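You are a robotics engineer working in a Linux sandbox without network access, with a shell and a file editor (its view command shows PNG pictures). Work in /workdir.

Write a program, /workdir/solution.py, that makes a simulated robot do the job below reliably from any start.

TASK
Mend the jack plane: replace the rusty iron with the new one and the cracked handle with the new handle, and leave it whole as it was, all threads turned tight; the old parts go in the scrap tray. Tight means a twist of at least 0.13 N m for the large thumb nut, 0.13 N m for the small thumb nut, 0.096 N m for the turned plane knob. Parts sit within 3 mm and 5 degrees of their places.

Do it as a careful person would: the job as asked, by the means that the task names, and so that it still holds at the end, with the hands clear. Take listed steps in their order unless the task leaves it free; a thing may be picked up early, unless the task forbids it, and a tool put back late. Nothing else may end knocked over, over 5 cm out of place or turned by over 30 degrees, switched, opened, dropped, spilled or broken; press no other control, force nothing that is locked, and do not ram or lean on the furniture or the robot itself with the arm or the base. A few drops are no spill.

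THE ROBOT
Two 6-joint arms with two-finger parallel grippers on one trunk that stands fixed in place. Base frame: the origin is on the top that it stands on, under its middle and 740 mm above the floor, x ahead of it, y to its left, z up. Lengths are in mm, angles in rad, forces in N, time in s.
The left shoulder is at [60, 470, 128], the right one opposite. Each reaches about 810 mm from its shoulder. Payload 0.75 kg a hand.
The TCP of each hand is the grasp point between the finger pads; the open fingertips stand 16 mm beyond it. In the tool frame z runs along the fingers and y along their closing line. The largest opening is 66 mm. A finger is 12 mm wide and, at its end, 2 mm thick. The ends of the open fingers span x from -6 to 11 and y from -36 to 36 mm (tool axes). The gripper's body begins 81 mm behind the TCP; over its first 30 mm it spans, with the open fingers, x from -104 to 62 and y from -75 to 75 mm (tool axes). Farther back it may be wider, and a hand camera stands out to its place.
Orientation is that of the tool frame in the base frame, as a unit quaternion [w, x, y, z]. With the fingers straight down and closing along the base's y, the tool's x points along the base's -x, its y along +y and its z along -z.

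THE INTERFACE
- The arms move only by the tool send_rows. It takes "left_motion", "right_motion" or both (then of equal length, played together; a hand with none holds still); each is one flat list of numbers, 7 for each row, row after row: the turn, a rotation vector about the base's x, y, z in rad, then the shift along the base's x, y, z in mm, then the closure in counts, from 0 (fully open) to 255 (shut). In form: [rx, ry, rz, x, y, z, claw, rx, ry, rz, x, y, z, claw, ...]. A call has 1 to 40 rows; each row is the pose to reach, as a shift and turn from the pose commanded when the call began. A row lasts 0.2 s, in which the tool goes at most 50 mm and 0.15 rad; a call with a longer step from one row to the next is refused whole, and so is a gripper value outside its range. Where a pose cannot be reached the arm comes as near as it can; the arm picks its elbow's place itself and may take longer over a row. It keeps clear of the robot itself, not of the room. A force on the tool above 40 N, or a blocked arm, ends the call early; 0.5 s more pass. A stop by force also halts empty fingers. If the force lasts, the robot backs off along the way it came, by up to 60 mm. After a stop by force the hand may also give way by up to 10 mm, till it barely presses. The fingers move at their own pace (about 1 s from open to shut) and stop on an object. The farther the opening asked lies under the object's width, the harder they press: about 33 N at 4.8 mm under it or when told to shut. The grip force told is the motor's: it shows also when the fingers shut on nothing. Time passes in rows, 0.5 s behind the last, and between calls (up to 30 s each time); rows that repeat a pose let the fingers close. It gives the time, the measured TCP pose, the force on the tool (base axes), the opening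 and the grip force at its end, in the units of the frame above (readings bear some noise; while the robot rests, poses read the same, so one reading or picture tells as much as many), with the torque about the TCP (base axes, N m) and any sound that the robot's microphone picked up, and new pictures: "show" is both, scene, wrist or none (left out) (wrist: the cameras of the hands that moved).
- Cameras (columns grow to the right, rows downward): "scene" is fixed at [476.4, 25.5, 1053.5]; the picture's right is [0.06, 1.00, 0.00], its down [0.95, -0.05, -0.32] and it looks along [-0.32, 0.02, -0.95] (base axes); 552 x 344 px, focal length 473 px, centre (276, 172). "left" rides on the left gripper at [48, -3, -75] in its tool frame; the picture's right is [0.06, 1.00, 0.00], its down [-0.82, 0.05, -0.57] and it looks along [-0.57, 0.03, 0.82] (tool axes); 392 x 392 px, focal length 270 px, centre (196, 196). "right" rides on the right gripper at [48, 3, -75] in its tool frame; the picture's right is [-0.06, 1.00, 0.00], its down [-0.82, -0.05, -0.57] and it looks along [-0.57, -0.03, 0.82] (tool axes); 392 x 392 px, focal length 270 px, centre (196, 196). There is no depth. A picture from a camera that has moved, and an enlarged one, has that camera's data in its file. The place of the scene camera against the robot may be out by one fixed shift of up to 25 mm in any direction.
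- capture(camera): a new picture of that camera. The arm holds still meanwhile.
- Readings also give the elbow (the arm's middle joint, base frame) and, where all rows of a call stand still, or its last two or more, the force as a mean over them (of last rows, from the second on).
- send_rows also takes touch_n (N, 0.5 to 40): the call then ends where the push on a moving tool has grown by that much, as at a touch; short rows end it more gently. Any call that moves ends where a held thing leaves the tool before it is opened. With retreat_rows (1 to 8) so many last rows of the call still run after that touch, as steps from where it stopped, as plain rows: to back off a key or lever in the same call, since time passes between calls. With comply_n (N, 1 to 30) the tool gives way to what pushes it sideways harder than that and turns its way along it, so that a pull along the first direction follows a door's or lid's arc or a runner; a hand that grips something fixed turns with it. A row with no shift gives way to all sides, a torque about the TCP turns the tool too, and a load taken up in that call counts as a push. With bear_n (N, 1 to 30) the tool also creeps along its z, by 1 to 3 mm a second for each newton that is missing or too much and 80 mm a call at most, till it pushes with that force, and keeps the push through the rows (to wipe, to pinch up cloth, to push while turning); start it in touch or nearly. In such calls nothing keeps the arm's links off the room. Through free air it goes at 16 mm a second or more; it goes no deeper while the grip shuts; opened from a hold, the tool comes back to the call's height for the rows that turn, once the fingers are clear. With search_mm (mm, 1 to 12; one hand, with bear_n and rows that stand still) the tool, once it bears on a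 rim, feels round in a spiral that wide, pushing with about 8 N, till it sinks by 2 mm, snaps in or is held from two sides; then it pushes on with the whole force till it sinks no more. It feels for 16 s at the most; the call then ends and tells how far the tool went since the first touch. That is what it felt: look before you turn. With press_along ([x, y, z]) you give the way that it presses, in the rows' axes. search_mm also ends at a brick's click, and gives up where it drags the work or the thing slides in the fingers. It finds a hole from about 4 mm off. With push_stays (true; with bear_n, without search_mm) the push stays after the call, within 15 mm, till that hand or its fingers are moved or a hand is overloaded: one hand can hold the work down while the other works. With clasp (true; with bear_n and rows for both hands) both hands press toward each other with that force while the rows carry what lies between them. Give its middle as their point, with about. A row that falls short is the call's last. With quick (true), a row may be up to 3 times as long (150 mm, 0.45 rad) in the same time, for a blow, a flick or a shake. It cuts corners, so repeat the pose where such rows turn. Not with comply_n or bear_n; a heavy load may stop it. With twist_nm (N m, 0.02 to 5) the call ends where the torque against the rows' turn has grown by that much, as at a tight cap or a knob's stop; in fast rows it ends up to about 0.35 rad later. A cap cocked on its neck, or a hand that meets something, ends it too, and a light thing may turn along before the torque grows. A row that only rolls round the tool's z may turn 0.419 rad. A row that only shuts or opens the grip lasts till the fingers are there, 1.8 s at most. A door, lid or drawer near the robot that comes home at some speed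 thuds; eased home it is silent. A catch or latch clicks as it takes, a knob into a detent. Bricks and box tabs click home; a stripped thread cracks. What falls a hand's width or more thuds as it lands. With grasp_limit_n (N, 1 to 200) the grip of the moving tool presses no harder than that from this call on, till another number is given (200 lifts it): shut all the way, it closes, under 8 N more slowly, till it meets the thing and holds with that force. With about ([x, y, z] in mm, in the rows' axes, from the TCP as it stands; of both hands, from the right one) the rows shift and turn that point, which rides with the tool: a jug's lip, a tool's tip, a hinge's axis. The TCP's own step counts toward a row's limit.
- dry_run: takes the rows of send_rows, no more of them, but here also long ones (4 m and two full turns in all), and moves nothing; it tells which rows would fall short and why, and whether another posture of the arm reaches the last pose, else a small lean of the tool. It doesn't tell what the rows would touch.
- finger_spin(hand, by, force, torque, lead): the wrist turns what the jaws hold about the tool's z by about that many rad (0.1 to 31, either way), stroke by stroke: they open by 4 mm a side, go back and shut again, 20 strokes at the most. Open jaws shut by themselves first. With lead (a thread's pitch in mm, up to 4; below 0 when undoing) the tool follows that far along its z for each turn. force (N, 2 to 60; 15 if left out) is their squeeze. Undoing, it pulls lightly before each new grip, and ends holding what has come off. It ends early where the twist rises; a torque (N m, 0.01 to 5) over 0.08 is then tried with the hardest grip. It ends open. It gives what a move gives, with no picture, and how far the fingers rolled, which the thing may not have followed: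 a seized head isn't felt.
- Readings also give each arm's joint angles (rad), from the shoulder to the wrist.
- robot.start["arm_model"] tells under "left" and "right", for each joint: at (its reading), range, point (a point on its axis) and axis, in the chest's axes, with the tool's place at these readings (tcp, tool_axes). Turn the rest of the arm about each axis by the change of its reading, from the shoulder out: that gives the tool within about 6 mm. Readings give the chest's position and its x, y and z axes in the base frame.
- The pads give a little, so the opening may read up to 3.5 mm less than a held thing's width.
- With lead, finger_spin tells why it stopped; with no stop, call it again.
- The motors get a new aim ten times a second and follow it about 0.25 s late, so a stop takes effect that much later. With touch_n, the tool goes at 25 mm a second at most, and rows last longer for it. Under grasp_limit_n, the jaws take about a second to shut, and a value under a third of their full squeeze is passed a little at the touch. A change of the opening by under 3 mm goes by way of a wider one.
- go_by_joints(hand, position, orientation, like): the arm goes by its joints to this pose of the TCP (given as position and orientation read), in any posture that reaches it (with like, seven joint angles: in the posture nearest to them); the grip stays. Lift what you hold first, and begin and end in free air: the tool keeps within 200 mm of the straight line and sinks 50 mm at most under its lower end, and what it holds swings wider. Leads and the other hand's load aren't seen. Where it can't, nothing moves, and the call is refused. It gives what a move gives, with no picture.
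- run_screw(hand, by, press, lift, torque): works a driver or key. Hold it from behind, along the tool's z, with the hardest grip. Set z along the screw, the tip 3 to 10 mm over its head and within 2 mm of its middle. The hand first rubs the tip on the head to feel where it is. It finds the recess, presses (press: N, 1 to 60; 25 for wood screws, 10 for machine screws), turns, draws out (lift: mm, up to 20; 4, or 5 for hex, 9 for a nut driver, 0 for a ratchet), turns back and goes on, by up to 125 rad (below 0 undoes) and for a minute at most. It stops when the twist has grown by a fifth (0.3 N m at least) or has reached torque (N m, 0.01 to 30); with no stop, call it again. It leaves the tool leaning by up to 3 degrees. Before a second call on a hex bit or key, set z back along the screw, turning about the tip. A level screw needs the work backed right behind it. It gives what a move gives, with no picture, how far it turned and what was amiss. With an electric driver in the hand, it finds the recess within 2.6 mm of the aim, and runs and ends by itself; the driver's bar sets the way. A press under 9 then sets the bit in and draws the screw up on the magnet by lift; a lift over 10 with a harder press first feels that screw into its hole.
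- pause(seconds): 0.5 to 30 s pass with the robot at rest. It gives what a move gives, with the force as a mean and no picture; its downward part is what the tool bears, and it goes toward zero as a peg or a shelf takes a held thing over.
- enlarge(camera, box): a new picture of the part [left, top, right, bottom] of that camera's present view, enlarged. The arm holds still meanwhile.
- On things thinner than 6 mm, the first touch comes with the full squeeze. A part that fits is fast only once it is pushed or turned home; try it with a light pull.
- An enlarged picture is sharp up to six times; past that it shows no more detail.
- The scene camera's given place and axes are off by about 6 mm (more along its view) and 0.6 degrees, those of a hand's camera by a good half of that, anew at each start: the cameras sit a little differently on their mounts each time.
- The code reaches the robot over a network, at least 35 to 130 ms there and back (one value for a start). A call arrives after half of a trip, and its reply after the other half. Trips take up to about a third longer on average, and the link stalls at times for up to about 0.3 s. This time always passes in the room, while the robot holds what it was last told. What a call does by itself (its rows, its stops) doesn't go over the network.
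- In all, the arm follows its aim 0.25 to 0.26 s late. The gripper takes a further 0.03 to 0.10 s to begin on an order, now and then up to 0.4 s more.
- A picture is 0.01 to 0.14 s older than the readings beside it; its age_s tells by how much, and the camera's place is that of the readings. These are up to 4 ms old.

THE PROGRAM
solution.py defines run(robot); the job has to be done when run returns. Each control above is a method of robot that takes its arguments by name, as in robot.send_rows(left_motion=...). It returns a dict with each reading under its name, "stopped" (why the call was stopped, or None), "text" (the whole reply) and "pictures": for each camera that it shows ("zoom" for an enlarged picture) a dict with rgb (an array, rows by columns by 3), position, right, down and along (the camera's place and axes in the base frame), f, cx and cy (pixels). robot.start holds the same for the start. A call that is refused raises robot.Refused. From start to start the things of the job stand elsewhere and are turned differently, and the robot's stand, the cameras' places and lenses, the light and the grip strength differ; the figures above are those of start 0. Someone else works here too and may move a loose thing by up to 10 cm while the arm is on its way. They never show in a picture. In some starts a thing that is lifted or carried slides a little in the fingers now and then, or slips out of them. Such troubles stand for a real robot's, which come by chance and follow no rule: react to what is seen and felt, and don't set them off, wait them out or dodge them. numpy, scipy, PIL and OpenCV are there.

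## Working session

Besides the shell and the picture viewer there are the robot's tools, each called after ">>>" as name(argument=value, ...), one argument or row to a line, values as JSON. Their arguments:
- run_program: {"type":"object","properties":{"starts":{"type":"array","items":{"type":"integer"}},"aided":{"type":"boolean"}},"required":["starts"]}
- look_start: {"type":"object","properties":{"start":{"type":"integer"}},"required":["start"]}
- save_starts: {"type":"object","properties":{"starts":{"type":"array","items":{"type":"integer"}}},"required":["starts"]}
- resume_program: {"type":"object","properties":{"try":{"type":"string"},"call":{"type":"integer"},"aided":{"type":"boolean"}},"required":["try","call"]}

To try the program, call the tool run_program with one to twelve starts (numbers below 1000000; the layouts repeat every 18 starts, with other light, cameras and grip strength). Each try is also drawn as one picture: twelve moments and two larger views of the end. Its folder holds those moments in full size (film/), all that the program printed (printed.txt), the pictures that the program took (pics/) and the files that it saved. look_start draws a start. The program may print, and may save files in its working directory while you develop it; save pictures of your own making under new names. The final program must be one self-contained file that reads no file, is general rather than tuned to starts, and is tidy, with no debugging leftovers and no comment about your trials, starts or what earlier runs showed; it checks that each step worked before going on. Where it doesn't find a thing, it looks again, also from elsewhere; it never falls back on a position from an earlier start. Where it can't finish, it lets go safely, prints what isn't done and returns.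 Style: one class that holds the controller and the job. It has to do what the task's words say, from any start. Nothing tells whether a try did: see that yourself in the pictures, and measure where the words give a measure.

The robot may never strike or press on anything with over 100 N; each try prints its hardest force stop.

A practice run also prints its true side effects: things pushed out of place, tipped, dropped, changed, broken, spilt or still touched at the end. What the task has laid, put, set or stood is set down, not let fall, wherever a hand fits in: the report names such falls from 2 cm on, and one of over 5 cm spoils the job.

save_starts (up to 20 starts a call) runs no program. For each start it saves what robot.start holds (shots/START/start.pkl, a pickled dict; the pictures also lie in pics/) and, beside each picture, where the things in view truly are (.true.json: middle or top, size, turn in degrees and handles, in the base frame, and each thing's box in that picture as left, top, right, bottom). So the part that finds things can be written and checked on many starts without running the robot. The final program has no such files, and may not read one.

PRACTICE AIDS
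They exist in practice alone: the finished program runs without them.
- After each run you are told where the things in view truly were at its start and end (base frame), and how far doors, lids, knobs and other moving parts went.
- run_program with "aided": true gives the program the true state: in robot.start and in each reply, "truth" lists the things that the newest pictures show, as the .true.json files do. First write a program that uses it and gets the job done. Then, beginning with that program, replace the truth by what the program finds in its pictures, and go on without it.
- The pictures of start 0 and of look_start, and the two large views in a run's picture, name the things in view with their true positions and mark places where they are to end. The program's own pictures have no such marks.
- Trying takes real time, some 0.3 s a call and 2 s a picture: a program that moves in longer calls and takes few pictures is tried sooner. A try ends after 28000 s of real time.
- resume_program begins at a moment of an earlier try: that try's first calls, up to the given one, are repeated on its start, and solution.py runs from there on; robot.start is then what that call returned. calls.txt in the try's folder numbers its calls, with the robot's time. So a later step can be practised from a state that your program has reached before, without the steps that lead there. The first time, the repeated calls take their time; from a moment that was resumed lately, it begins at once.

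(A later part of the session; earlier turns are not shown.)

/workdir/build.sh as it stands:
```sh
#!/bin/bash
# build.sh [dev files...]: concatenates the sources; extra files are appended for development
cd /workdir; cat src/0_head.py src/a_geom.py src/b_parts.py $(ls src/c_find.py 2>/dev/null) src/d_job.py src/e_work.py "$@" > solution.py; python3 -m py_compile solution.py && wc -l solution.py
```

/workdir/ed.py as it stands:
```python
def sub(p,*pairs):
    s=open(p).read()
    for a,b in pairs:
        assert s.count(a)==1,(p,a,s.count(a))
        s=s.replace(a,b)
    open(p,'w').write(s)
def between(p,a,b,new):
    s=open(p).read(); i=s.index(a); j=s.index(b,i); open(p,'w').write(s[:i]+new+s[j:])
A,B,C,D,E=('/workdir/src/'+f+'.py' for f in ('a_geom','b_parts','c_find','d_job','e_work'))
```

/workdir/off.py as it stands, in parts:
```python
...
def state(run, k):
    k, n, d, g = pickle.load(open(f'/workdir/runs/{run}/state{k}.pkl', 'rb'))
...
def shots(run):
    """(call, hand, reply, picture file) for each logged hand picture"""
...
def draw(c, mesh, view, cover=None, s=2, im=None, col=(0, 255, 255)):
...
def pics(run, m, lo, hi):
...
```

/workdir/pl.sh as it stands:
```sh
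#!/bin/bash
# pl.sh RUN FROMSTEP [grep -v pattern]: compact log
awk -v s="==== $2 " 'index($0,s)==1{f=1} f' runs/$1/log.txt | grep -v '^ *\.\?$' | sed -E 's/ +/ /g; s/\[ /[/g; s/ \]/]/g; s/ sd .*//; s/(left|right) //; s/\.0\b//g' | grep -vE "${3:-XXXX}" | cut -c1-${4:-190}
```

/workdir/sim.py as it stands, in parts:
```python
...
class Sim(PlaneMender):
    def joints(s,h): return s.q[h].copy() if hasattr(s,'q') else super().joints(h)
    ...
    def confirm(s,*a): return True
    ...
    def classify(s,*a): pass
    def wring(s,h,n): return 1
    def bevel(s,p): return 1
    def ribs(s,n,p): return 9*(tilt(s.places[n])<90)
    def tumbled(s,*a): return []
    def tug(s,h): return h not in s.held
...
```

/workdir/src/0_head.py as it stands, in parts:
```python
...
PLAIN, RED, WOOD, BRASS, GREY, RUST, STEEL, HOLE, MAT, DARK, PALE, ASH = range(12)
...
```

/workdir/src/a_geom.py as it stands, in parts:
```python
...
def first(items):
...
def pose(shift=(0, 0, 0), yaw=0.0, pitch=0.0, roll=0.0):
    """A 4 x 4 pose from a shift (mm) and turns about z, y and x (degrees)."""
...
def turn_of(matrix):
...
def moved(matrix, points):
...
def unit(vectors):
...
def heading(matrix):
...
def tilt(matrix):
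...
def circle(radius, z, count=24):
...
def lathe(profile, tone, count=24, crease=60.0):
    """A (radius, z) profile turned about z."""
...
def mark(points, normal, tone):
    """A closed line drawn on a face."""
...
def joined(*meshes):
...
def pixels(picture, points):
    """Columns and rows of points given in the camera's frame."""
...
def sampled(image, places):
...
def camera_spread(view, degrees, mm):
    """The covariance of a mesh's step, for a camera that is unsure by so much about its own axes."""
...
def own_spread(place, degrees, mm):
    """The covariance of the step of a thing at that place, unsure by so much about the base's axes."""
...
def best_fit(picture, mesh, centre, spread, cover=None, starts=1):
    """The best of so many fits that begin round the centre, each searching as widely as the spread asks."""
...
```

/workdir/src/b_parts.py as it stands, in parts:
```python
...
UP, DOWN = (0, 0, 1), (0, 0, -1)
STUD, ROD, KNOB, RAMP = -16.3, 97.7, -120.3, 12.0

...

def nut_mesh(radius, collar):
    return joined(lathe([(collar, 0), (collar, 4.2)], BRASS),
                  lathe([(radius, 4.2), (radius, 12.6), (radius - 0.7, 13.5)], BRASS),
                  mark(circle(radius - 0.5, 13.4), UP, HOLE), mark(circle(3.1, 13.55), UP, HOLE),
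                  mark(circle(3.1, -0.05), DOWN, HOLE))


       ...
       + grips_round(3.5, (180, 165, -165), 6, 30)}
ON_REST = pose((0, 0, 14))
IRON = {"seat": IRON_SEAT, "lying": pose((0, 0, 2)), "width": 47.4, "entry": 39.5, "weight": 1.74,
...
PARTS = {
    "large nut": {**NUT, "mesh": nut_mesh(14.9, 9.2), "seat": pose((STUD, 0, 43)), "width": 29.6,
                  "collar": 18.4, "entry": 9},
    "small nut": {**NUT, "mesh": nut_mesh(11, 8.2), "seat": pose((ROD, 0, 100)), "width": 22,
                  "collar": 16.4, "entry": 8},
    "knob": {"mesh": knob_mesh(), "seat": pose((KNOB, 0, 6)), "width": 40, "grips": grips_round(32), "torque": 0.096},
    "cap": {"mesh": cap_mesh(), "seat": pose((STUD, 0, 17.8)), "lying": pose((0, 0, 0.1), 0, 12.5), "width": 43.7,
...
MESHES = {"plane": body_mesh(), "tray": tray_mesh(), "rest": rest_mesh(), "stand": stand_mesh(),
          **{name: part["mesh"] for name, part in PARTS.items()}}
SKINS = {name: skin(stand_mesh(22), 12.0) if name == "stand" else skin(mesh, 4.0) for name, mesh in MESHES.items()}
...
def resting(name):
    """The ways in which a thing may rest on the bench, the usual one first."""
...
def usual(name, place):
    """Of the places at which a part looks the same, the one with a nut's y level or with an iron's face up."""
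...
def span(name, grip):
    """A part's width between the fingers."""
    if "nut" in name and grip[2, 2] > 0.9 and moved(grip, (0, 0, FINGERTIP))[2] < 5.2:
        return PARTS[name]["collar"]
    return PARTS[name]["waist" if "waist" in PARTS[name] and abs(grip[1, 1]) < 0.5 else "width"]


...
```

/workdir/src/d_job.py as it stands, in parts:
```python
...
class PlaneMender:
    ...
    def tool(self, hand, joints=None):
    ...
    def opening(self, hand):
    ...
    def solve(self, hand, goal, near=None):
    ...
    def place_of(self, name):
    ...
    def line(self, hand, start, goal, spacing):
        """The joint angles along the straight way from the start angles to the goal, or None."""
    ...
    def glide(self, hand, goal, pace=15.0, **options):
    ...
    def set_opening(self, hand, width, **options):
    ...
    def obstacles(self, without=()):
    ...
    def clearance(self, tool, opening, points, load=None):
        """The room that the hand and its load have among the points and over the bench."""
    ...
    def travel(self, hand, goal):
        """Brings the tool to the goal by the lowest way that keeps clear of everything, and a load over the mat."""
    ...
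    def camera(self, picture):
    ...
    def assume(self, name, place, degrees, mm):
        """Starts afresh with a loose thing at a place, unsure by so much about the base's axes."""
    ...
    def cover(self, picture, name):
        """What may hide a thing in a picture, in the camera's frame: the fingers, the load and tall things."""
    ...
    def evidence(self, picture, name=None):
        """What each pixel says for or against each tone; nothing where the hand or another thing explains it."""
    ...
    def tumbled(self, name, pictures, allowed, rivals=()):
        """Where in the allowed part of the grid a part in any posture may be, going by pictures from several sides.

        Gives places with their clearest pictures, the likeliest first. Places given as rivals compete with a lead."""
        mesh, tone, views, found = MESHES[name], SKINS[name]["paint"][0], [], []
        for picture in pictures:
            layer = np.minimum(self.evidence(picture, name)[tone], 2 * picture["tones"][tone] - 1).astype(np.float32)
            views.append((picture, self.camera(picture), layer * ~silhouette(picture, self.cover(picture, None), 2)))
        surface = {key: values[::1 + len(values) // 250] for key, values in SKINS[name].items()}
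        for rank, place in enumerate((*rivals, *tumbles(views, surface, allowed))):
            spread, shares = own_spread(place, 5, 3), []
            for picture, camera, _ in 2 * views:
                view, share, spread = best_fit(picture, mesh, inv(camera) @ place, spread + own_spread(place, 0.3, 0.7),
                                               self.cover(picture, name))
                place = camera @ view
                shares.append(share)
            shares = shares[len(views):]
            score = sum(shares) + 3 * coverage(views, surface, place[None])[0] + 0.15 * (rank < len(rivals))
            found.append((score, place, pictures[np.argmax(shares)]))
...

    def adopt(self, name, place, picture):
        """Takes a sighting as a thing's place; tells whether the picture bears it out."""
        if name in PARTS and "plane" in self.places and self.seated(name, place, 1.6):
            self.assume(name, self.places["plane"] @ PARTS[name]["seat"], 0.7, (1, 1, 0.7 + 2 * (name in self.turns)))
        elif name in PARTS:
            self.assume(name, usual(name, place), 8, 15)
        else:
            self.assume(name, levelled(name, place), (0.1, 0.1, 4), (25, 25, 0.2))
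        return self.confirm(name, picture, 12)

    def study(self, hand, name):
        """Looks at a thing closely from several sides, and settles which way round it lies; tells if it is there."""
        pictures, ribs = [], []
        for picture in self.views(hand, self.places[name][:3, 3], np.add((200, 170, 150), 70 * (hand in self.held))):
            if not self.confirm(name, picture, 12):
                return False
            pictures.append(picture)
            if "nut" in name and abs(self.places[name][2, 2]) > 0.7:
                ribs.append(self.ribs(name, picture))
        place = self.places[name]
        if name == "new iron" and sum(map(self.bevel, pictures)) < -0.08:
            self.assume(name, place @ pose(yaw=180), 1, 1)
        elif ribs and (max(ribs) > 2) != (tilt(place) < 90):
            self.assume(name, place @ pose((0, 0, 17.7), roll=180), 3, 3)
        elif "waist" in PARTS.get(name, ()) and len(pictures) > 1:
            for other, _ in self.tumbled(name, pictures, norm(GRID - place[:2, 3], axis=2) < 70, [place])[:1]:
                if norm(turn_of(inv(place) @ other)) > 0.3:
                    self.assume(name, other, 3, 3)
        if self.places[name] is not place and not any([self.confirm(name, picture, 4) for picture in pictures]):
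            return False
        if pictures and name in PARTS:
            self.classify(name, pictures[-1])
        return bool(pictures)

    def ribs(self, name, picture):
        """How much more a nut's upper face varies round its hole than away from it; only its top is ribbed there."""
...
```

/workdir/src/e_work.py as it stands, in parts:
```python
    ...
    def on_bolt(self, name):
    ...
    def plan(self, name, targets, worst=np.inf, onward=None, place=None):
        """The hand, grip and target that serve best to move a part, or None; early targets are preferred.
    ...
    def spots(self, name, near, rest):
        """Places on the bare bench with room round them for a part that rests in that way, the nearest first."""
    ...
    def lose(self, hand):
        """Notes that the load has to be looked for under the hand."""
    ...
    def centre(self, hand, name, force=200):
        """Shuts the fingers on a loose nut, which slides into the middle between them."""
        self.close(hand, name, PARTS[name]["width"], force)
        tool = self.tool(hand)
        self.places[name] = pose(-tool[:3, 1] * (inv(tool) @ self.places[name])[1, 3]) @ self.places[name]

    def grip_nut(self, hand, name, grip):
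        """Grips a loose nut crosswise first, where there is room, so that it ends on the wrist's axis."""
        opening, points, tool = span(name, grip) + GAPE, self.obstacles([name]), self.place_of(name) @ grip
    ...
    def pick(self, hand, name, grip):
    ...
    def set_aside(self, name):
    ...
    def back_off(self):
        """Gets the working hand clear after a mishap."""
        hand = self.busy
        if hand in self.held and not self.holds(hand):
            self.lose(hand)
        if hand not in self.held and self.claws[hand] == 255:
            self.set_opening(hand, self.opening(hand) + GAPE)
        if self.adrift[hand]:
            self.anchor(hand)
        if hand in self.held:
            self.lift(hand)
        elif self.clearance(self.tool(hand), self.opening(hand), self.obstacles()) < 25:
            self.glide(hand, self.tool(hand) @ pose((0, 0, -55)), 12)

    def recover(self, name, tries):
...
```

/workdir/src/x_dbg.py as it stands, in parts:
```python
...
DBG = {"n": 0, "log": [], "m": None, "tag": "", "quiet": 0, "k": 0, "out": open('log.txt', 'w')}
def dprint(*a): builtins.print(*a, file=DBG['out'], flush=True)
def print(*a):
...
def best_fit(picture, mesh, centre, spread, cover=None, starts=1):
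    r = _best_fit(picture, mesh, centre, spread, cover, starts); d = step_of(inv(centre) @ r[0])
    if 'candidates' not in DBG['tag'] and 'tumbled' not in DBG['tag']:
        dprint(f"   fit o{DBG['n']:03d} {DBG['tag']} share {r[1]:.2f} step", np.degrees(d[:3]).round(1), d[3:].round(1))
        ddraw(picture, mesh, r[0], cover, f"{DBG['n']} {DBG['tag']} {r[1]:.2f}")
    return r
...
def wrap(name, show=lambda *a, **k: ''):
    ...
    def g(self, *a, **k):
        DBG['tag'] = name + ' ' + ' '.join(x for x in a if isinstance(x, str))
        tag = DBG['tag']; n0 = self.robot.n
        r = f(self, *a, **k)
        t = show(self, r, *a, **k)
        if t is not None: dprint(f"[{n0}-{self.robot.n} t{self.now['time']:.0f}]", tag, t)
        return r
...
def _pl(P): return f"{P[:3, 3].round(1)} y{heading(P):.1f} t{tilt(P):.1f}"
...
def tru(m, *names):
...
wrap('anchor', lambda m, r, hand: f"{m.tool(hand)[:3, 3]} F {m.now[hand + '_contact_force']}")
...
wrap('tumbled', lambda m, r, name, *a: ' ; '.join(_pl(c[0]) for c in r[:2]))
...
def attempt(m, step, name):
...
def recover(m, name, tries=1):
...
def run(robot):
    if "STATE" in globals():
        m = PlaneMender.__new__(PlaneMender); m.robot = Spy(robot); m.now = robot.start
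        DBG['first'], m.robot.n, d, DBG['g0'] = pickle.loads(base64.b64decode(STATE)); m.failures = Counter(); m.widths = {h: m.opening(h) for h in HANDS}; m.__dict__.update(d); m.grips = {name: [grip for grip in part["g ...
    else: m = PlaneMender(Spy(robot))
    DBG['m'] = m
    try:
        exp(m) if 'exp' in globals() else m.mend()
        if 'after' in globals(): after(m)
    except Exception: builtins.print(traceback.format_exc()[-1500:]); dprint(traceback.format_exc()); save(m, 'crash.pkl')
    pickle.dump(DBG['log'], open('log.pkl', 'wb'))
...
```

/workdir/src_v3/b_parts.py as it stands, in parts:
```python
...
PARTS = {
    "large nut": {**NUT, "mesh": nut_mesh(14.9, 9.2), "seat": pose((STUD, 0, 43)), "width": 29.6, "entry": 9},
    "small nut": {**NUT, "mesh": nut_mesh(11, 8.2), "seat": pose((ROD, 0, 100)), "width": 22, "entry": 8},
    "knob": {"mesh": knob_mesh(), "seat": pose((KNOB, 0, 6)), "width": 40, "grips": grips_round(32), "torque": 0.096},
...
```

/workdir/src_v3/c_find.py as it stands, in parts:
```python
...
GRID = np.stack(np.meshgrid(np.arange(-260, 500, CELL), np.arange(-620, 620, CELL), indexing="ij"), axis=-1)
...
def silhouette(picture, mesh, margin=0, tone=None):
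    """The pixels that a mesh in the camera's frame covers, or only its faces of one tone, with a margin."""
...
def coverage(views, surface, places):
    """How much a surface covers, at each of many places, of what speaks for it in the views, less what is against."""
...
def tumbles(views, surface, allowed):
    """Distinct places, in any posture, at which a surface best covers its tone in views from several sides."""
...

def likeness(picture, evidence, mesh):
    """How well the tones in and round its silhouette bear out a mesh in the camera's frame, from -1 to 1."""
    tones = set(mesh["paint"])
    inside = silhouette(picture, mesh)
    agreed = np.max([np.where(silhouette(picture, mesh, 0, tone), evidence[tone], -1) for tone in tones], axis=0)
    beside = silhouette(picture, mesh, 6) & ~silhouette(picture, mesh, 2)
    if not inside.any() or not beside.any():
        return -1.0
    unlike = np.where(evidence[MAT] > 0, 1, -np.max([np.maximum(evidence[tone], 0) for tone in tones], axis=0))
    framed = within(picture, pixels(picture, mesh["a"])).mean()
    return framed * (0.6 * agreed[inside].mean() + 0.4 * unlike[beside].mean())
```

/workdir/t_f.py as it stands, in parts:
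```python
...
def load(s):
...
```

```bash
cd /workdir && sed -i 's/m.widths = {h: m.opening(h) for h in HANDS}; m.__dict__.update(d);/m.widths = {h: PARTS[n]["width"] - 1.5 for h, (n, _) in d["held"].items()}; m.__dict__.update(d);/' src/x_dbg.py && ./build.sh src/x_dbg.py src/x_state.py
```

```text
2084 solution.py
```

>>> resume_program(
  try="035_start167",
  call=130,
  aided=true,
)

```text
start 167: the program ran to its end; ended at 576 s after 76 calls; force stops 0; side effects: none; picture: runs/037_start167/film.png
truly, at the start (base frame, mm): jack plane middle [136.0, 35.0, 54.0], turned 94.0 degrees; new iron middle [227.0, 298.0, 14.0], turned 101.0 degrees; lever cap middle [137.0, 12.0, 26.0], turned 94.0 degrees; new handle middle [39.0, 89.0, 47.0], turned 176.0 degrees; turned plane knob middle [143.0, -85.0, 32.0], turned 94.0 degrees; large thumb nut middle [137.0, 19.0, 50.0], turned 94.0 degrees; small thumb nut middle [130.0, 132.0, 107.0], turned 94.0 degrees; rusty iron middle [137.0, 18.0, 16.0], turned 94.0 degrees; cracked handle middle [130.0, 132.0, 53.0], turned 94.0 degrees; scrap tray middle [160.0, -230.0, 14.0], turned 90.0 degrees; iron rest middle [197.0, 293.0, 6.0], turned 101.0 degrees
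truly, at the end (base frame, mm): jack plane middle [135.0, 36.0, 54.0], turned 93.0 degrees; new iron middle [227.0, 298.0, 14.0], turned 101.0 degrees; lever cap middle [137.0, 14.0, 26.0], turned 93.0 degrees; new handle middle [39.0, 89.0, 47.0], turned 176.0 degrees; turned plane knob middle [143.0, -83.0, 32.0], turned 93.0 degrees; large thumb nut middle [178.0, -88.0, 14.0], turned 59.0 degrees; small thumb nut middle [130.0, 134.0, 107.0], turned 93.0 degrees; rusty iron middle [136.0, 20.0, 16.0], turned 93.0 degrees; cracked handle middle [130.0, 134.0, 53.0], turned 93.0 degrees; scrap top [160.0, -230.0, 4.0], turned 90.0 degrees; iron rest middle [197.0, 293.0, 6.0], turned 101.0 degrees; scrap tray middle [160.0, -230.0, 14.0], turned 90.0 degrees
[173] Mishap: the large nut is not where it was.
[204] Mishap: the large nut is not where it was.
[204] Mishap: the right arm cannot reach its goal.
[204] Mishap: the right arm cannot reach its goal.
[204] Mishap: the right arm cannot reach its goal.
[204] Mishap: the right arm cannot reach its goal.
[204] Mishap: the right arm cannot reach its goal.
[206] Not done: set aside large nut, set aside cap, scrap rusty iron, fit new iron, fit cap, screw on large nut, set aside small nut, scrap cracked handle, fit new handle, screw on small nut, screw on knob, screw on large nut.
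```

```bash
cd /workdir && r=$(ls runs | tail -1); ./pl.sh $r 3 'fit o|glide|settle|travel|roll' 170 | head -70; ls runs/$r/pics | grep -c zoom
```

```text
==== 3 set_aside large nut call 130 t 369.2 real 02:18:36
---- recover large nut set()
[131-132 t372] anchor [138. 26.32 81.72] F [0, -0.2, -0.7]
[136-136 t385] candidates large nut [183.4 -75.6 14.6] y-5.7 t90.7 ; [164.8 -74.4 14.4] y-179.3 t86.3 ; [173.2 -81.4 13.7] y0.7 t178.8 TRUE large thu [178, -88, 14] 59 14
[138-138 t391] candidates large nut [180.4 -89.2 14.3] y-90 t89.8 ; [173.2 -84.7 -0.7] y-29.5 t2.3 ; [172.9 -87.4 15.5] y-60.7 t174.5 TRUE large thu [178, -88, 14] 59 149
[138-142 t406] study large nut False [181.1 -90.6 11.7] y-54.2 t86.9 fitted False TRUE large thu [178, -88, 14] 59 149
[145-145 t416] candidates large nut [168.9 -80. 12.5] y136.2 t92 ; [168. -78.7 15.1] y-135.6 t89.9 ; [173.2 -83.7 -0.5] y-179.8 t1.8 TRUE large thu [178, -88, 14] 59 149
[145-151 t436] study large nut False [156.4 -77.1 14.5] y-28.1 t99.6 fitted False TRUE large thu [178, -88, 14] 59 149
[155-155 t452] candidates large nut [175.5 -83.7 -0.4] y-90.9 t2.6 ; [175.7 -83.6 -0.2] y-0.3 t3.7 ; [175.5 -83.9 -0.6] y89.6 t3.6 TRUE large thu [178, -88, 14] 59 149
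[160-161 t471] ribs large nut 0.85 large thu [178, -88, 14] 59 149
[163-164 t476] ribs large nut 0.41 large thu [178, -88, 14] 59 149
[166-167 t482] ribs large nut 0.48 large thu [178, -88, 14] 59 149
[155-167 t482] study large nut True [177.3 -85.1 13.6] y-36.1 t180 fitted False TRUE large thu [178, -88, 14] 59 149
[167-167 t482] plan large nut None
[167-167 t482] plan large nut None
[167-167 t482] plan large nut None
[167-167 t482] plan large nut tool tilt 45 -> [240. -95. 15.] y90 t90
[170-171 t496] look large nut large thu [178, -88, 14] 59 149
!!!! Mishap: the large nut is not where it was.
 "", line 1954, in attempt
 "", line 1859, in set_aside
 "", line 1690, in lay_out
 "", line 1678, in turn_over
 "", line 1678, in <genexpr>
 "", line 1666, in move
 "", line 1628, in pick
 "", line 1548, in approach
 "", line 1120, in look
---- recover large nut {'large nut'}
[177-177 t509] candidates large nut [169.9 -84.6 14.2] y-13.2 t88.2 ; [183.2 -78.7 14.9] y-148.2 t88 ; [184.8 -90.4 14.3] y-24.7 t91.9 TRUE large thu [178, -88, 14] 59 14
[177-184 t525] study large nut False [168. -85.2 12.1] y-1 t94.6 fitted False TRUE large thu [178, -88, 14] 59 149
[186-186 t528] candidates large nut [179.8 -82.9 -0.6] y-149.3 t7 ; [179.8 -82.9 -0.9] y-0.1 t6.7 ; [179.7 -82.9 -0.9] y59.4 t6.5 TRUE large thu [178, -88, 14] 59 149
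[189-190 t532] ribs large nut 0.67 large thu [178, -88, 14] 59 149
[192-193 t538] ribs large nut 0.39 large thu [178, -88, 14] 59 149
[195-196 t544] ribs large nut 1.44 large thu [178, -88, 14] 59 149
[186-196 t544] study large nut True [181.6 -85.1 12.7] y148.5 t166.3 fitted False TRUE large thu [178, -88, 14] 59 149
[196-196 t544] plan large nut None
[196-196 t544] plan large nut None
[196-196 t544] plan large nut None
[196-196 t544] plan large nut None
[196-196 t544] plan large nut tool tilt 53 -> [240. -95. 15.] y-135 t90
[199-200 t560] look large nut large thu [178, -88, 14] 59 149
!!!! Mishap: the large nut is not where it was.
 "", line 1954, in attempt
 "", line 1859, in set_aside
 "", line 1690, in lay_out
 "", line 1678, in turn_over
 "", line 1678, in <genexpr>
 "", line 1666, in move
 "", line 1628, in pick
 "", line 1548, in approach
 "", line 1120, in look
---- recover large nut {'large nut'}
!!!! Mishap: the arm cannot reach its goal.
 "", line 1953, in attempt
 "", line 2068, in recover
 "", line 1940, in recover
 "", line 1935, in back_off
---- recover large nut {'large nut'}
!!!! Mishap: the arm cannot reach its goal.
 "", line 1953, in attempt
 "", line 2068, in recover
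 "", line 1940, in recover
 "", line 1935, in back_off
---- recover large nut {'large nut'}
!!!! Mishap: the arm cannot reach its goal.
 "", line 1953, in attempt
 "", line 2068, in recover
 "", line 1940, in recover
 "", line 1935, in back_off
12
```

```bash
cd /workdir && ls runs/037_start167/pics | grep png | tr '\n' ' '; cat runs/037_start167/pics/*zoom*.json | head -30 | tr -d ' \n'; cat > /tmp/v.py <<'E'
import glob,cv2,numpy as np
F=sorted(glob.glob('/workdir/runs/037_start167/pics/*zoom.png')); I=[cv2.imread(f) for f in F]; print(I[0].shape)
cv2.imwrite('/tmp/m.png',np.vstack([np.hstack([cv2.resize(i,(280,280),interpolation=cv2.INTER_AREA) for i in I[k:k+3]]) for k in (0,3)]))
E
python3 /tmp/v.py
```

```text
169_left.png 172_left.png 176_right.png 180_left.png 184_right.png 186_right.png 191_left.png 197_right.png 198_zoom.png 200_right.png 201_zoom.png 203_right.png 204_zoom.png 209_right.png 211_right.png 215_right.png 218_right.png 220_right.png 223_right.png 225_right.png 228_right.png 229_zoom.png 231_right.png 232_zoom.png 234_right.png 235_zoom.png 240_right.png 244_right.png {"position":[171.2,-185.1,292.5],"right":[-0.9966,0.0829,-0.0083],"down":[0.0632,0.8174,0.5726],"along":[0.0542,0.57,-0.8198],"f":1654.6,"cx":202.1,"cy":686.0,"age_s":0.032}{"position":[253.1,-136.8,262.1],"right":[-0.5736,-0.8191,0.0036],"down":[-0.6749,0.4752,0.5645],"along":[-0.4641,0.3213,-0.8254],"f":1654.6,"cx":183.8,"cy":655.4,"age_s":0.053}{"position":[254.6,-48.1,240.6],"right":[0.4267,-0.9042,0.0148],"down":[-0.7423,-0.3409,0.577],"along":[-0.5168,-0.2573,-0.8166],"f":1654.6,"cx":171.5,"cy":624.8,"age_s":0.03}{"position":[261.6,-141.8,297.9],"right":[-0.5754,-0.8178,0.0078],"down":[-0.6707,0.4774,0.5677],"along":[-0.4681,0.3214,-0.8232],"f":1654.6,"cx":183.8,"cy":692.1,"age_s":0.051}{"position":[175.5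,-177.0,265.3],"right":[-0.9966,0.083,-0.0022],"down":[0.0672,0.8222,0.5652],"along":[0.0487,0.5631,-0.825],"f":1654.6,"cx":196.0,"cy":673.8,"age_s":0.029}{"position":[103.0,-125.8,246.6],"right":[-0.4248,0.9051,-0.0134],"down":[0.7357,0.3539,0.5776],"along":[0.5275,0.2355,-0.8162],"f":1654.6,"cx":202.1,"cy":655.4,"age_s":0.051}(392, 392, 3)
```

View /tmp/m.png

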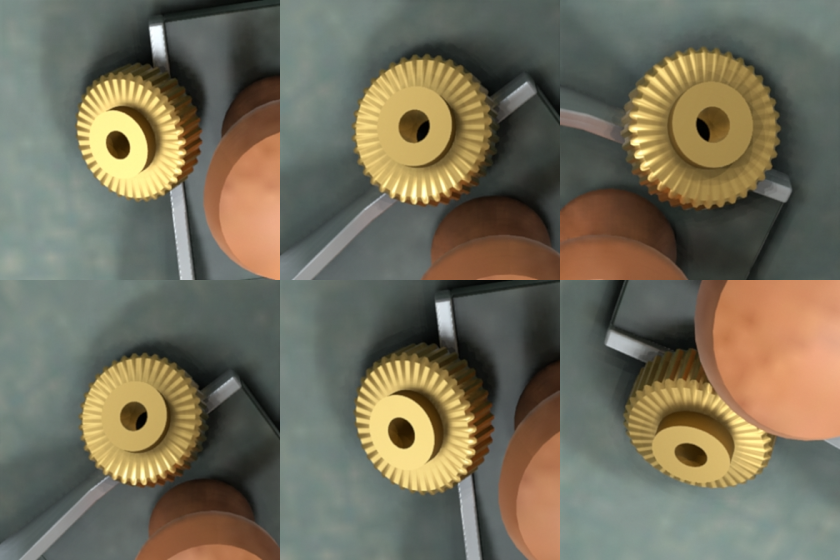

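```bash
cd /workdir && cat >> off.py <<'E'
def with_zoom(run, P):
    """adds the enlarged picture that followed each picture"""
    S = {n: f for n, h, r, f in shots(run)}
    for p in P:
        f = S[p['n']]; k = int(f.split('/')[-1].split('_')[0]); z = f'/workdir/runs/{run}/pics/{k + 1:03d}_zoom'
        if glob.glob(z + '.png'):
            j = json.load(open(z + '.json')); p['zoom'] = dict(rgb=np.array(Image.open(z + '.png').convert('RGB')), f=j['f'], cx=j['cx'], cy=j['cy'], hand=p['hand'], joints=p['joints'], opening=p['opening'])
    return P
E
cat > /tmp/v.py <<'E'
import sys; sys.path.insert(0,'/workdir')
from off import *
run='037_start167'; m=state(run,'3r173'); name='large nut'; m.places.pop(name)
P=[p for p in with_zoom(run,pics(run,m,0,999)) if 'zoom' in p]; print(len(P))
F=m.tumbled(name,P[:3],norm(GRID-(178,-88),axis=2)<70)
for f in F: print(moved(f[0],(0,0,6.75)).round(1),f[0][:3,2],tilt(f[0]).round())
place=[f[0] for f in F if tilt(f[0])>100][0]
def mesh(r,c,h,t): return joined(lathe([(c,0),(c,h)],BRASS,48),lathe([(r,h),(r,t)],BRASS,48),mark(circle(3.1,-0.05),DOWN,HOLE))
def fit(M,place):
    sh=[]; V=[]; spread=own_spread(place,8,3)
    for p in P:
        cam=m.camera(p); v,s,_=best_fit(p,M,inv(cam)@place,spread,m.cover(p,None),3); v,s,_=best_fit(p['zoom'],M,v,camera_spread(v,0.1,(1,1,0.3))+own_spread(place,5,0.1),None,4); sh.append(s); V.append(v)
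    return np.mean(sh),V
for c in (8.0,8.3,8.6,9.2):
    print(c,[(h,round(fit(mesh(14.7,c,h,13.5),place)[0],2)) for h in (3.5,4.2,5,6)])
M=mesh(14.7,8.3,4.2,13.5); s,V=fit(M,place)
for p,v in zip(P,V): print((m.camera(p)@v)[:3,2:].T.ravel())
I=[cv2.resize(draw(p['zoom'],M,v,None,1),(300,300),interpolation=cv2.INTER_AREA) for p,v in zip(P,V)]
cv2.imwrite('/tmp/m.png',np.vstack([np.hstack(I[:3]),np.hstack(I[3:])])[...,::-1])
E
./build.sh; python3 /tmp/v.py
```

```text
1986 solution.py
6
[177.4 -84.1   4.4] [ 0.23 -0.03  0.97] 13.0
[177.3 -84.8   7.3] [0.46 0.31 0.83] 34.0
[177.8 -84.4   4.7] [-0.08  0.01  1.  ] 4.0
[177.7 -85.    7.7] [-0.02  0.24 -0.97] 166.0
[177.4 -84.2   7.6] [ 0.11 -0.05 -0.99] 173.0
[177.4 -84.7   7.5] [ 0.17  0.15 -0.97] 167.0
[177.6 -83.8   7.8] [ 0.11 -0.25 -0.96] 164.0
[177.2 -84.3   7.5] [ 0.21  0.01 -0.98] 168.0
[177.2 -84.1   8.7] [ 0.3  -0.08 -0.95] 162.0
[177.6 -84.4   7.2] [ 0.26  0.27 -0.93] 158.0
8.0 [(3.5, np.float64(0.35)), (4.2, np.float64(0.35)), (5, np.float64(0.35)), (6, np.float64(0.36))]
8.3 [(3.5, np.float64(0.36)), (4.2, np.float64(0.36)), (5, np.float64(0.35)), (6, np.float64(0.35))]
8.6 [(3.5, np.float64(0.35)), (4.2, np.float64(0.34)), (5, np.float64(0.34)), (6, np.float64(0.34))]
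9.2 [(3.5, np.float64(0.33)), (4.2, np.float64(0.33)), (5, np.float64(0.32)), (6, np.float64(0.34))]
[  0.08   0.22  -0.97 177.44 -86.2   14.05]
[ -0.22   0.16  -0.96 179.91 -85.03  13.17]
[  0.05   0.26  -0.96 176.56 -86.9   14.79]
[ -0.21   0.16  -0.96 180.69 -85.13  13.11]
[  0.04   0.32  -0.95 177.45 -86.88  14.  ]
[ -0.18   0.19  -0.96 176.65 -85.7   13.69]
```

View /tmp/m.png

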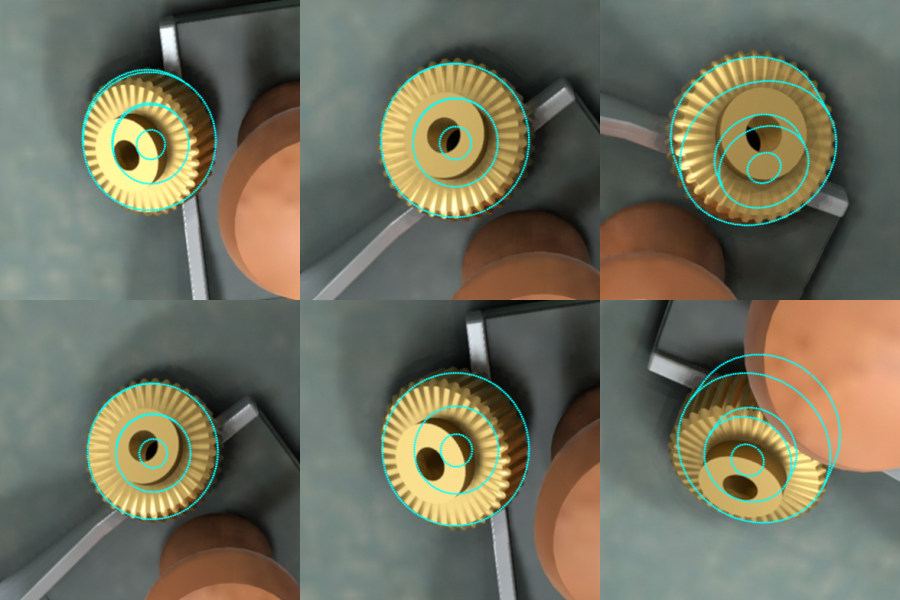

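```bash
cd /workdir && cat > /tmp/v.py <<'E'
import sys; sys.path.insert(0,'/workdir')
from off import *
run='037_start167'; m=state(run,'3r173'); name='large nut'; P0=m.places.pop(name)
P=[p for p in with_zoom(run,pics(run,m,0,999)) if 'zoom' in p]
def half(z,k=2): return dict(z,rgb=cv2.resize(z['rgb'],None,fx=1/k,fy=1/k,interpolation=cv2.INTER_AREA),f=z['f']/k,cx=z['cx']/k,cy=z['cy']/k)
Z=[half(p['zoom']) for p in P]; m.places[name]=P0
C=[m.cover(z,name) for z in Z]
def fit(M,place,idx):
    sh=[]; V=[]; spread=own_spread(place,10,2)
    for k in idx*2:
        cam=m.camera(Z[k]); v,s,spread=best_fit(Z[k],M,inv(cam)@place,spread+own_spread(place,1,1.5),C[k]); place=cam@v; sh.append(s); V.append(v)
    return np.mean(sh[len(idx):]),place,V[len(idx):]
M=nut_mesh(14.9,8.2)
mid=pose(moved(P0,(0,0,8.85)))
for idx in ([0,1,2],[3,4,5]):
    t0=time.time()
    F=[fit(M,mid@pose(yaw=y,pitch=p)@pose((0,0,-8.85)),idx) for p,n in ((0,1),(30,6),(60,10),(90,12),(120,10),(150,6),(180,1)) for y in np.arange(n)*360/n]
    F.sort(key=first,reverse=True); print(time.time()-t0)
    for f in F[:4]+[f for f in F if tilt(f[1])<90][:1]: print(round(f[0],2),f[1][:3,2],moved(f[1],(0,0,6.75)),tilt(f[1]).round())
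    if idx[0]==0: best=F[0]
def mesh(r,c,h,t): return joined(lathe([(c,0),(c,h)],BRASS,24),lathe([(r,h),(r,t)],BRASS,24),mark(circle(3.1,-0.05),DOWN,HOLE))
for c in (7.9,8.2,8.5,9.2): print(c,[(h,round(fit(mesh(14.7,c,h,13.5),best[1],[0,1,2,3,4,5])[0],2)) for h in (3.5,4.2,5,6)])
s,pl,V=fit(M,best[1],list(range(6)))
I=[cv2.resize(draw(z,M,v,None,2),(300,300),interpolation=cv2.INTER_AREA) for z,v in zip(Z,V)]
cv2.imwrite('/tmp/m.png',np.vstack([np.hstack(I[:3]),np.hstack(I[3:])])[...,::-1])
E
python3 /tmp/v.py
```

```text
3.4879956245422363
0.75 [0.43 0.02 0.9 ] [176.82 -83.72   6.2 ] 26.0
0.73 [-0.55  0.01 -0.83] [177.67 -84.38   6.64] 147.0
0.63 [ 0.06 -0.16  0.98] [177.1  -83.78   4.78] 10.0
0.63 [ 0.31 -0.1   0.94] [177.8  -82.99   7.57] 19.0
0.75 [0.43 0.02 0.9 ] [176.82 -83.72   6.2 ] 26.0
3.1845710277557373
0.81 [ 0.52 -0.    0.86] [176.6  -84.15   3.56] 31.0
0.8 [ 0.52 -0.    0.86] [176.54 -84.26   3.82] 31.0
0.79 [-0.53  0.01 -0.85] [180.41 -83.49   2.2 ] 148.0
0.77 [ 0.47 -0.06  0.88] [176.03 -84.64   4.59] 28.0
0.81 [ 0.52 -0.    0.86] [176.6  -84.15   3.56] 31.0
7.9 [(3.5, np.float64(0.85)), (4.2, np.float64(0.82)), (5, np.float64(0.85)), (6, np.float64(0.84))]
8.2 [(3.5, np.float64(0.84)), (4.2, np.float64(0.82)), (5, np.float64(0.84)), (6, np.float64(0.85))]
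8.5 [(3.5, np.float64(0.85)), (4.2, np.float64(0.82)), (5, np.float64(0.84)), (6, np.float64(0.84))]
9.2 [(3.5, np.float64(0.84)), (4.2, np.float64(0.8)), (5, np.float64(0.84)), (6, np.float64(0.86))]
```

View /tmp/m.png

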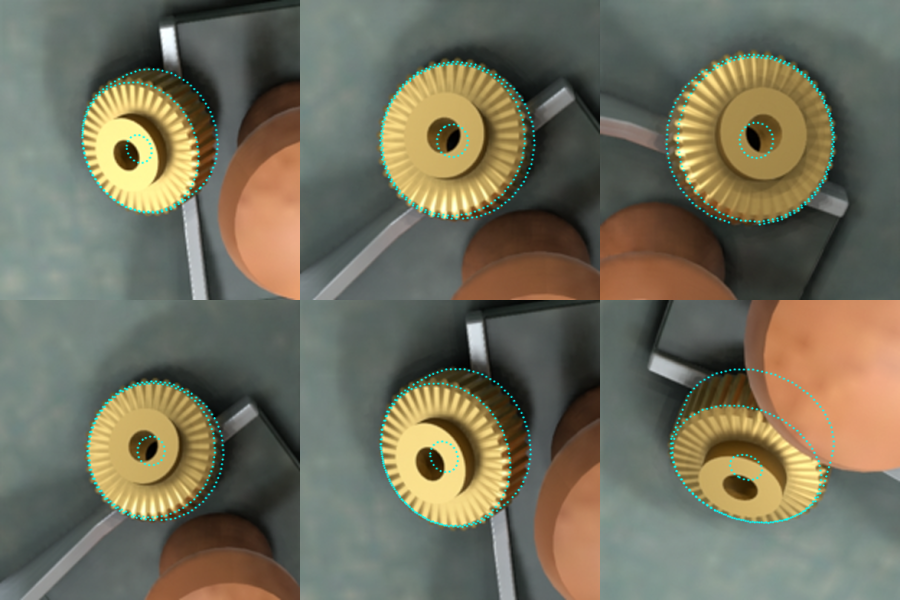

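```bash
cd /workdir && cat > /tmp/v.py <<'E'
import sys; sys.path.insert(0,'/workdir')
from off import *
run='037_start167'; m=state(run,'3r173'); name='large nut'; P0=m.places.pop(name)
P=[p for p in with_zoom(run,pics(run,m,0,999)) if 'zoom' in p]
def half(z,k=2): return dict(z,rgb=cv2.resize(z['rgb'],None,fx=1/k,fy=1/k,interpolation=cv2.INTER_AREA),f=z['f']/k,cx=z['cx']/k,cy=z['cy']/k)
Z=[half(p['zoom']) for p in P]; m.places[name]=P0
C=[m.cover(z,name) for z in Z]
def fit(M,place,idx):
    sh=[]; V=[]; spread=own_spread(place,4,2)
    for k in idx*2:
        cam=m.camera(Z[k]); v,s,spread=best_fit(Z[k],M,inv(cam)@place,spread+own_spread(place,1,1.5),C[k]); place=cam@v; sh.append(s); V.append(v)
    return np.mean(sh[len(idx):]),place,V[len(idx):]
def mesh(r,c,h,t): return joined(lathe([(c,0),(c,h)],BRASS,24),lathe([(r,h),(r,t)],BRASS,24),mark(circle(3.1,-0.05),DOWN,HOLE))
pl=pose((177.67,-84.38,6.64),0,-148)@pose((0,0,-6.75)); print(pl[:3,2])
for r in (14.4,14.9):
  for c in (7.9,8.2,8.5,9.2): print(r,c,[(h,float(round((f:=fit(mesh(r,c,h,13.5),pl,[0,1,2,3,4,5]))[0],2)),round(moved(f[1],(0,0,6.75))[2])) for h in (3.5,4.2,5,6)])
M=mesh(14.9,8.2,4.2,13.5); s,pl,V=fit(M,pl,list(range(6)))
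I=[cv2.resize(draw(z,M,v,None,2),(300,300),interpolation=cv2.INTER_AREA) for z,v in zip(Z,V)]
cv2.imwrite('/tmp/m.png',np.vstack([np.hstack(I[:3]),np.hstack(I[3:])])[...,::-1])
E
python3 /tmp/v.py
```

```text
[-0.53  0.   -0.85]
14.4 7.9 [(3.5, 0.79, 8), (4.2, 0.82, 9), (5, 0.8, 14), (6, 0.79, 9)]
14.4 8.2 [(3.5, 0.83, 7), (4.2, 0.81, 6), (5, 0.76, 5), (6, 0.8, 6)]
14.4 8.5 [(3.5, 0.8, 7), (4.2, 0.77, 6), (5, 0.76, 3), (6, 0.7, 7)]
14.4 9.2 [(3.5, 0.63, 6), (4.2, 0.62, 7), (5, 0.54, 12), (6, 0.57, 7)]
14.9 7.9 [(3.5, 0.68, 2), (4.2, 0.73, 9), (5, 0.83, 10), (6, 0.85, 10)]
14.9 8.2 [(3.5, 0.78, 1), (4.2, 0.84, 0), (5, 0.81, 8), (6, 0.81, 8)]
14.9 8.5 [(3.5, 0.81, 0), (4.2, 0.84, -2), (5, 0.73, 6), (6, 0.73, 7)]
14.9 9.2 [(3.5, 0.64, 3), (4.2, 0.64, 4), (5, 0.62, 5), (6, 0.62, 10)]
```

View /tmp/m.png

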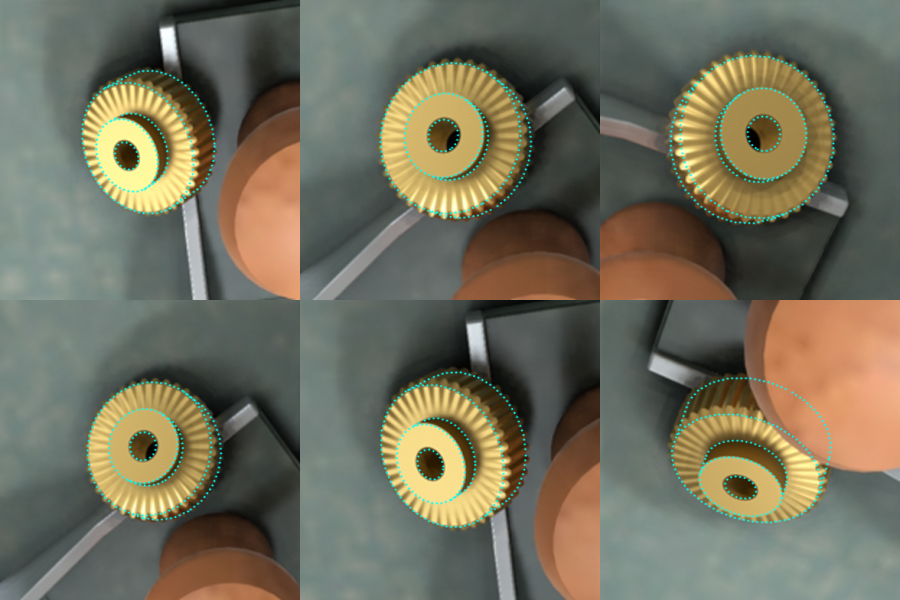

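```bash
cd /workdir && cat > /tmp/e5.py <<'E'
import sys; sys.path.insert(0,'/workdir')
from ed import *
sub(B,('''def nut_mesh(radius, collar):
    return joined(lathe([(collar, 0), (collar, 4.2)], BRASS),''','''def nut_mesh(radius):
    return joined(lathe([(COLLAR / 2, 0), (COLLAR / 2, 4.2)], BRASS),'''),
('STUD, ROD, KNOB, RAMP = -16.3, 97.7, -120.3, 12.0','STUD, ROD, KNOB, RAMP, COLLAR = -16.3, 97.7, -120.3, 12.0, 16.2'),
('nut_mesh(14.9, 9.2)','nut_mesh(14.9)'),('nut_mesh(11, 8.2)','nut_mesh(11)'),
('''29.6,
                  "collar": 18.4, "entry"''','29.6, "entry"'),('''22,
                  "collar": 16.4, "entry"''','22, "entry"'),('return PARTS[name]["collar"]','return COLLAR'))
sub(C,('def likeness(','''def halved(picture):
    return dict(picture, rgb=cv2.resize(picture["rgb"], None, fx=0.5, fy=0.5, interpolation=cv2.INTER_AREA),
                **{key: picture[key] / 2 for key in ("f", "cx", "cy")})


def ribbing(picture, view):
    """How well the face that a nut turns to the camera bears out the view: only its top is ribbed up to the hole."""
    facing = -view[:3, 2] @ unit(view[:3, 3])
    rings = np.array([circle(radius, 13.5 * (facing > 0), 90) for radius in np.arange(4.4, 7, 0.4)])
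    shades = cv2.GaussianBlur(np.log(picture["rgb"].mean(axis=2) + 4), (0, 0), 1)
    roughness = np.median(abs(np.diff(sampled(shades, pixels(picture, moved(view, rings))), axis=1)))
    return facing ** 3 * np.clip(np.log((roughness + 1e-4) / 0.012), -1, 1)


def likeness('''))
between(D,'    def tumbled(','    def adopt(','''    def refit(self, name, place, pictures, degrees, scatter):
        """Lays a part on the edges of pictures in turn; gives its place and the share of its edges found in each."""
        spread, shares = own_spread(place, degrees, 3), []
        for picture in 2 * pictures:
            camera, spread = self.camera(picture), spread + own_spread(place, scatter / 2, scatter)
            view, share, spread = best_fit(picture, MESHES[name], inv(camera) @ place, spread, self.cover(picture, name))
            place = camera @ view
            shares.append(share)
        return place, shares[len(pictures):]

    def tumbled(self, name, pictures, allowed, rivals=()):
        """Where in the allowed part of the grid a part in any posture may be, going by pictures from several sides.

        Gives places with their clearest pictures, the likeliest first. Places given as rivals compete with a lead."""
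        tone, views, found = SKINS[name]["paint"][0], [], []
        for picture in pictures:
            layer = np.minimum(self.evidence(picture, name)[tone], 2 * picture["tones"][tone] - 1).astype(np.float32)
            views.append((picture, self.camera(picture), layer * ~silhouette(picture, self.cover(picture, None), 2)))
        surface = {key: values[::1 + len(values) // 250] for key, values in SKINS[name].items()}
        for rank, place in enumerate((*rivals, *tumbles(views, surface, allowed))):
            place, shares = self.refit(name, place, pictures, 5, 0.7)
            score = sum(shares) + 3 * coverage(views, surface, place[None])[0] + 0.15 * (rank < len(rivals))
            found.append((score, place, pictures[np.argmax(shares)]))
        return [find[1:] for find in sorted(found, key=first, reverse=True) if find[0] > 1.5]

    def enlarged(self, picture, name):
        """The part of the newest picture that shows a nut, enlarged."""
        middle = pixels(picture, moved(inv(self.camera(picture)) @ self.places[name], DISC[:3, 3]))
        middle = np.clip(middle, 33, np.subtract(picture["rgb"].shape[1::-1], 33)).round().astype(int)
        zoom = self.robot.enlarge(camera=picture["hand"], box=[*(middle - 33).tolist(), *(middle + 33).tolist()])
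        return dict(zoom["pictures"]["zoom"], **{key: picture[key] for key in ("hand", "joints", "opening")})

    def poise(self, name, zooms):
        """The place of a loose nut in the posture that suits its enlarged pictures best."""
        middle, halves = pose((self.places[name] @ DISC)[:3, 3]), list(map(halved, zooms))

        def fit(place):
            place, shares = self.refit(name, place, halves, 10, 1.5)
            ribs = [ribbing(zoom, self.refit_view(name, place, zoom)) for zoom in zooms]
            return np.mean(shares) + 0.2 * np.mean(ribs), place

        fits = sorted((fit(middle @ pose(yaw=yaw, pitch=pitch) @ inv(DISC))
                       for pitch, count in ((0, 1), (30, 6), (60, 10), (90, 12), (120, 10), (150, 6), (180, 1))
                       for yaw in np.arange(count) * 360 / count), key=first, reverse=True)[:3]
        fits += [fit(place @ DISC @ pose(roll=180) @ inv(DISC)) for _, place in fits]
        place = max(fits, key=first)[1] @ DISC
        return usual(name, pose((middle - place)[:3, 3]) @ place @ inv(DISC))

''')
between(D,'    def study(','    def bevel(','''    def study(self, hand, name):
        """Looks at a thing closely from several sides, and settles which way round it lies; tells if it is there."""
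        pictures, zooms = [], []
        for picture in self.views(hand, self.places[name][:3, 3], np.add((200, 170, 150), 70 * (hand in self.held))):
            if not self.confirm(name, picture, 12):
                return False
            pictures.append(picture)
            if "nut" in name and not self.on_bolt(name):
                zooms.append(self.enlarged(picture, name))
        place = other = self.places[name]
        if name == "new iron" and sum(map(self.bevel, pictures)) < -0.08:
            other = place @ pose(yaw=180)
        elif zooms:
            other = self.poise(name, zooms)
        elif "waist" in PARTS.get(name, ()) and len(pictures) > 1:
            finds = self.tumbled(name, pictures, norm(GRID - place[:2, 3], axis=2) < 70, [place])
            other = finds[0][0] if finds else place
        if zooms or norm(turn_of(inv(place) @ other)) > 0.3:
            self.assume(name, other, 2, 4)
            pictures = [picture for picture in pictures if self.confirm(name, picture, 4)]
        if pictures and name in PARTS:
            self.classify(name, pictures[-1])
        return bool(pictures)

''')
sub(D,('''        """Lays a part on the edges of pictures in turn; gives its place and the share of its edges found in each."""
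        spread, shares = own_spread(place, degrees, 3), []''','''        """Lays a part on the edges of pictures in turn; gives its place, and its view and share of edges in each."""
        spread, fits = own_spread(place, degrees, 3), []'''),
('''            shares.append(share)
        return place, shares[len(pictures):]''','''            fits.append((view, share))
        return place, *zip(*fits[len(pictures):])'''),
('place, shares = self.refit(name, place, pictures, 5, 0.7)','place, _, shares = self.refit(name, place, pictures, 5, 0.7)'),
('''            place, shares = self.refit(name, place, halves, 10, 1.5)
            ribs = [ribbing(zoom, self.refit_view(name, place, zoom)) for zoom in zooms]
            return np.mean(shares) + 0.2 * np.mean(ribs), place''','''            place, views, shares = self.refit(name, place, halves, 10, 1.5)
            return np.mean(shares) + 0.2 * np.mean(list(map(ribbing, zooms, views))), place'''),
('''                self.confirm(name, picture, 4)
            if name == "new iron" and abs''','''                self.confirm(name, picture, 4)
            elif (sunk := -moved(place, MESHES[name]["a"])[:, 2].min()) > 1:
                self.assume(name, pose((0, 0, sunk)) @ place, 2, (3, 3, 1))
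                self.confirm(name, picture, 4)
            if name == "new iron" and abs'''))
sub(B,('ON_REST = pose((0, 0, 14))','DISC, ON_REST = pose((0, 0, 8.85)), pose((0, 0, 14))'))
sub(E,('''            self.glide(hand, self.tool(hand) @ pose((0, 0, -55)), 12)
''','''            tool = self.tool(hand)
            goals = (tool @ pose((0, 0, -55)), tool @ pose((0, 0, -25)), pose((0, 0, 30)) @ tool)
            for goal in [goal for goal in goals if self.line(hand, self.joints(hand), goal, 9)][:1]:
                self.glide(hand, goal, 12)
'''))
sub('/workdir/src/x_dbg.py',('''wrap('ribs', lambda m, r, name, *a: f"{r:.2f} {tru(m, name)}")''','''wrap('poise', lambda m, r, name, *a: f"{_pl(r)} {tru(m, name)}")'''),
("and 'tumbled' not in DBG['tag']","and 'tumbled' not in DBG['tag'] and 'poise' not in DBG['tag']"),
("        r = f(self, *a, **k)\n        t =","        r = f(self, *a, **k); DBG['tag'] = ''\n        t ="))
sub('/workdir/sim.py',("    def ribs(s,n,p): return 9*(tilt(s.places[n])<90)\n","    def poise(s,n,p): return s.places[n]\n    def enlarged(s,*a): return 1\n"))
E
python3 /tmp/e5.py; ./build.sh; python3 --version; cat > /tmp/v.py <<'E'
import sys; sys.path.insert(0,'/workdir')
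from off import *
run='037_start167'; m=state(run,'3r173'); name='large nut'
Z=[p['zoom'] for p in with_zoom(run,pics(run,m,0,999)) if 'zoom' in p]
for z in (Z[:3],Z[3:]):
    t0=time.time(); P=m.poise(name,z); print(P[:3,2],P[:3,3],tilt(P),time.time()-t0)
    pl,V,S=m.refit(name,P,list(map(halved,z)),5,1.5); print(S,[ribbing(a,v) for a,v in zip(z,V)])
E
python3 /tmp/v.py
```

```text
2020 solution.py
Python 3.13.15
[-0.55  0.01 -0.84] [182.   -87.5   12.15] 146.9176921227029 5.414538383483887
(np.float64(0.7682926829268293), np.float64(0.7301587301587301), np.float64(0.7832512315270936)) [np.float64(0.46690400616378075), np.float64(0.8308395590514267), np.float64(0.8452098917799458)]
[-0.54  0.   -0.84] [181.96 -87.47  12.17] 147.18879830272428 5.13448429107666
(np.float64(0.7530120481927711), np.float64(0.7336956521739131), np.float64(0.7867647058823529)) [np.float64(0.8299246320763752), np.float64(0.46664182259691195), np.float64(0.22559306355736333)]
```

```bash
cd /workdir && cat > src/x_nuts.py <<'E'


def toss(m, name, rng):
    hand, grip, _ = m.plan(name, m.spots(name, m.place_of(name)[:2, 3], resting(name)[0]))
    m.pick(hand, name, grip)
    for _ in range(50):
        at = m.places['plane'] @ pose((rng.uniform(-150, 150), rng.normal(0, 35), 0))
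        goal = pose((*at[:2, 3], rng.uniform(70, 130)), heading(m.place_of(name))) @ PARTS[name]['lying'] @ inv(m.held[hand][1])
        if m.solve(hand, goal) is not None and m.clearance(goal, 60, m.obstacles(), m.held[hand]) > 12: break
    m.travel(hand, goal); m.set_opening(hand, m.opening(hand) + 8)
    dprint('TOSSED', name, m.place_of(name)[:3, 3].round()); m.lose(hand)
def exp(m):
    rng = np.random.default_rng(int(abs(sum(m.robot.start['pictures']['scene']['position'])) * 100))
    def again(name):
        if m.lost: m.recover(name, 1)
        m.set_aside(name)
    def drop(name): toss(m, name, rng)
    ok = m.attempt(m.survey, None) and m.attempt(m.stand_up, 'new handle') and m.attempt(m.locate, 'new iron')
    for name in ('large nut', 'small nut'):
        ok = ok and m.attempt(m.set_aside, name)
        for _ in range(3): ok = ok and m.attempt(drop, name) and m.attempt(again, name)
        ok = ok and m.attempt(m.screw_on, name)
    print('OK' if ok else 'FAILED')
E
./build.sh src/x_dbg.py src/x_nuts.py
```

```text
2138 solution.py
```

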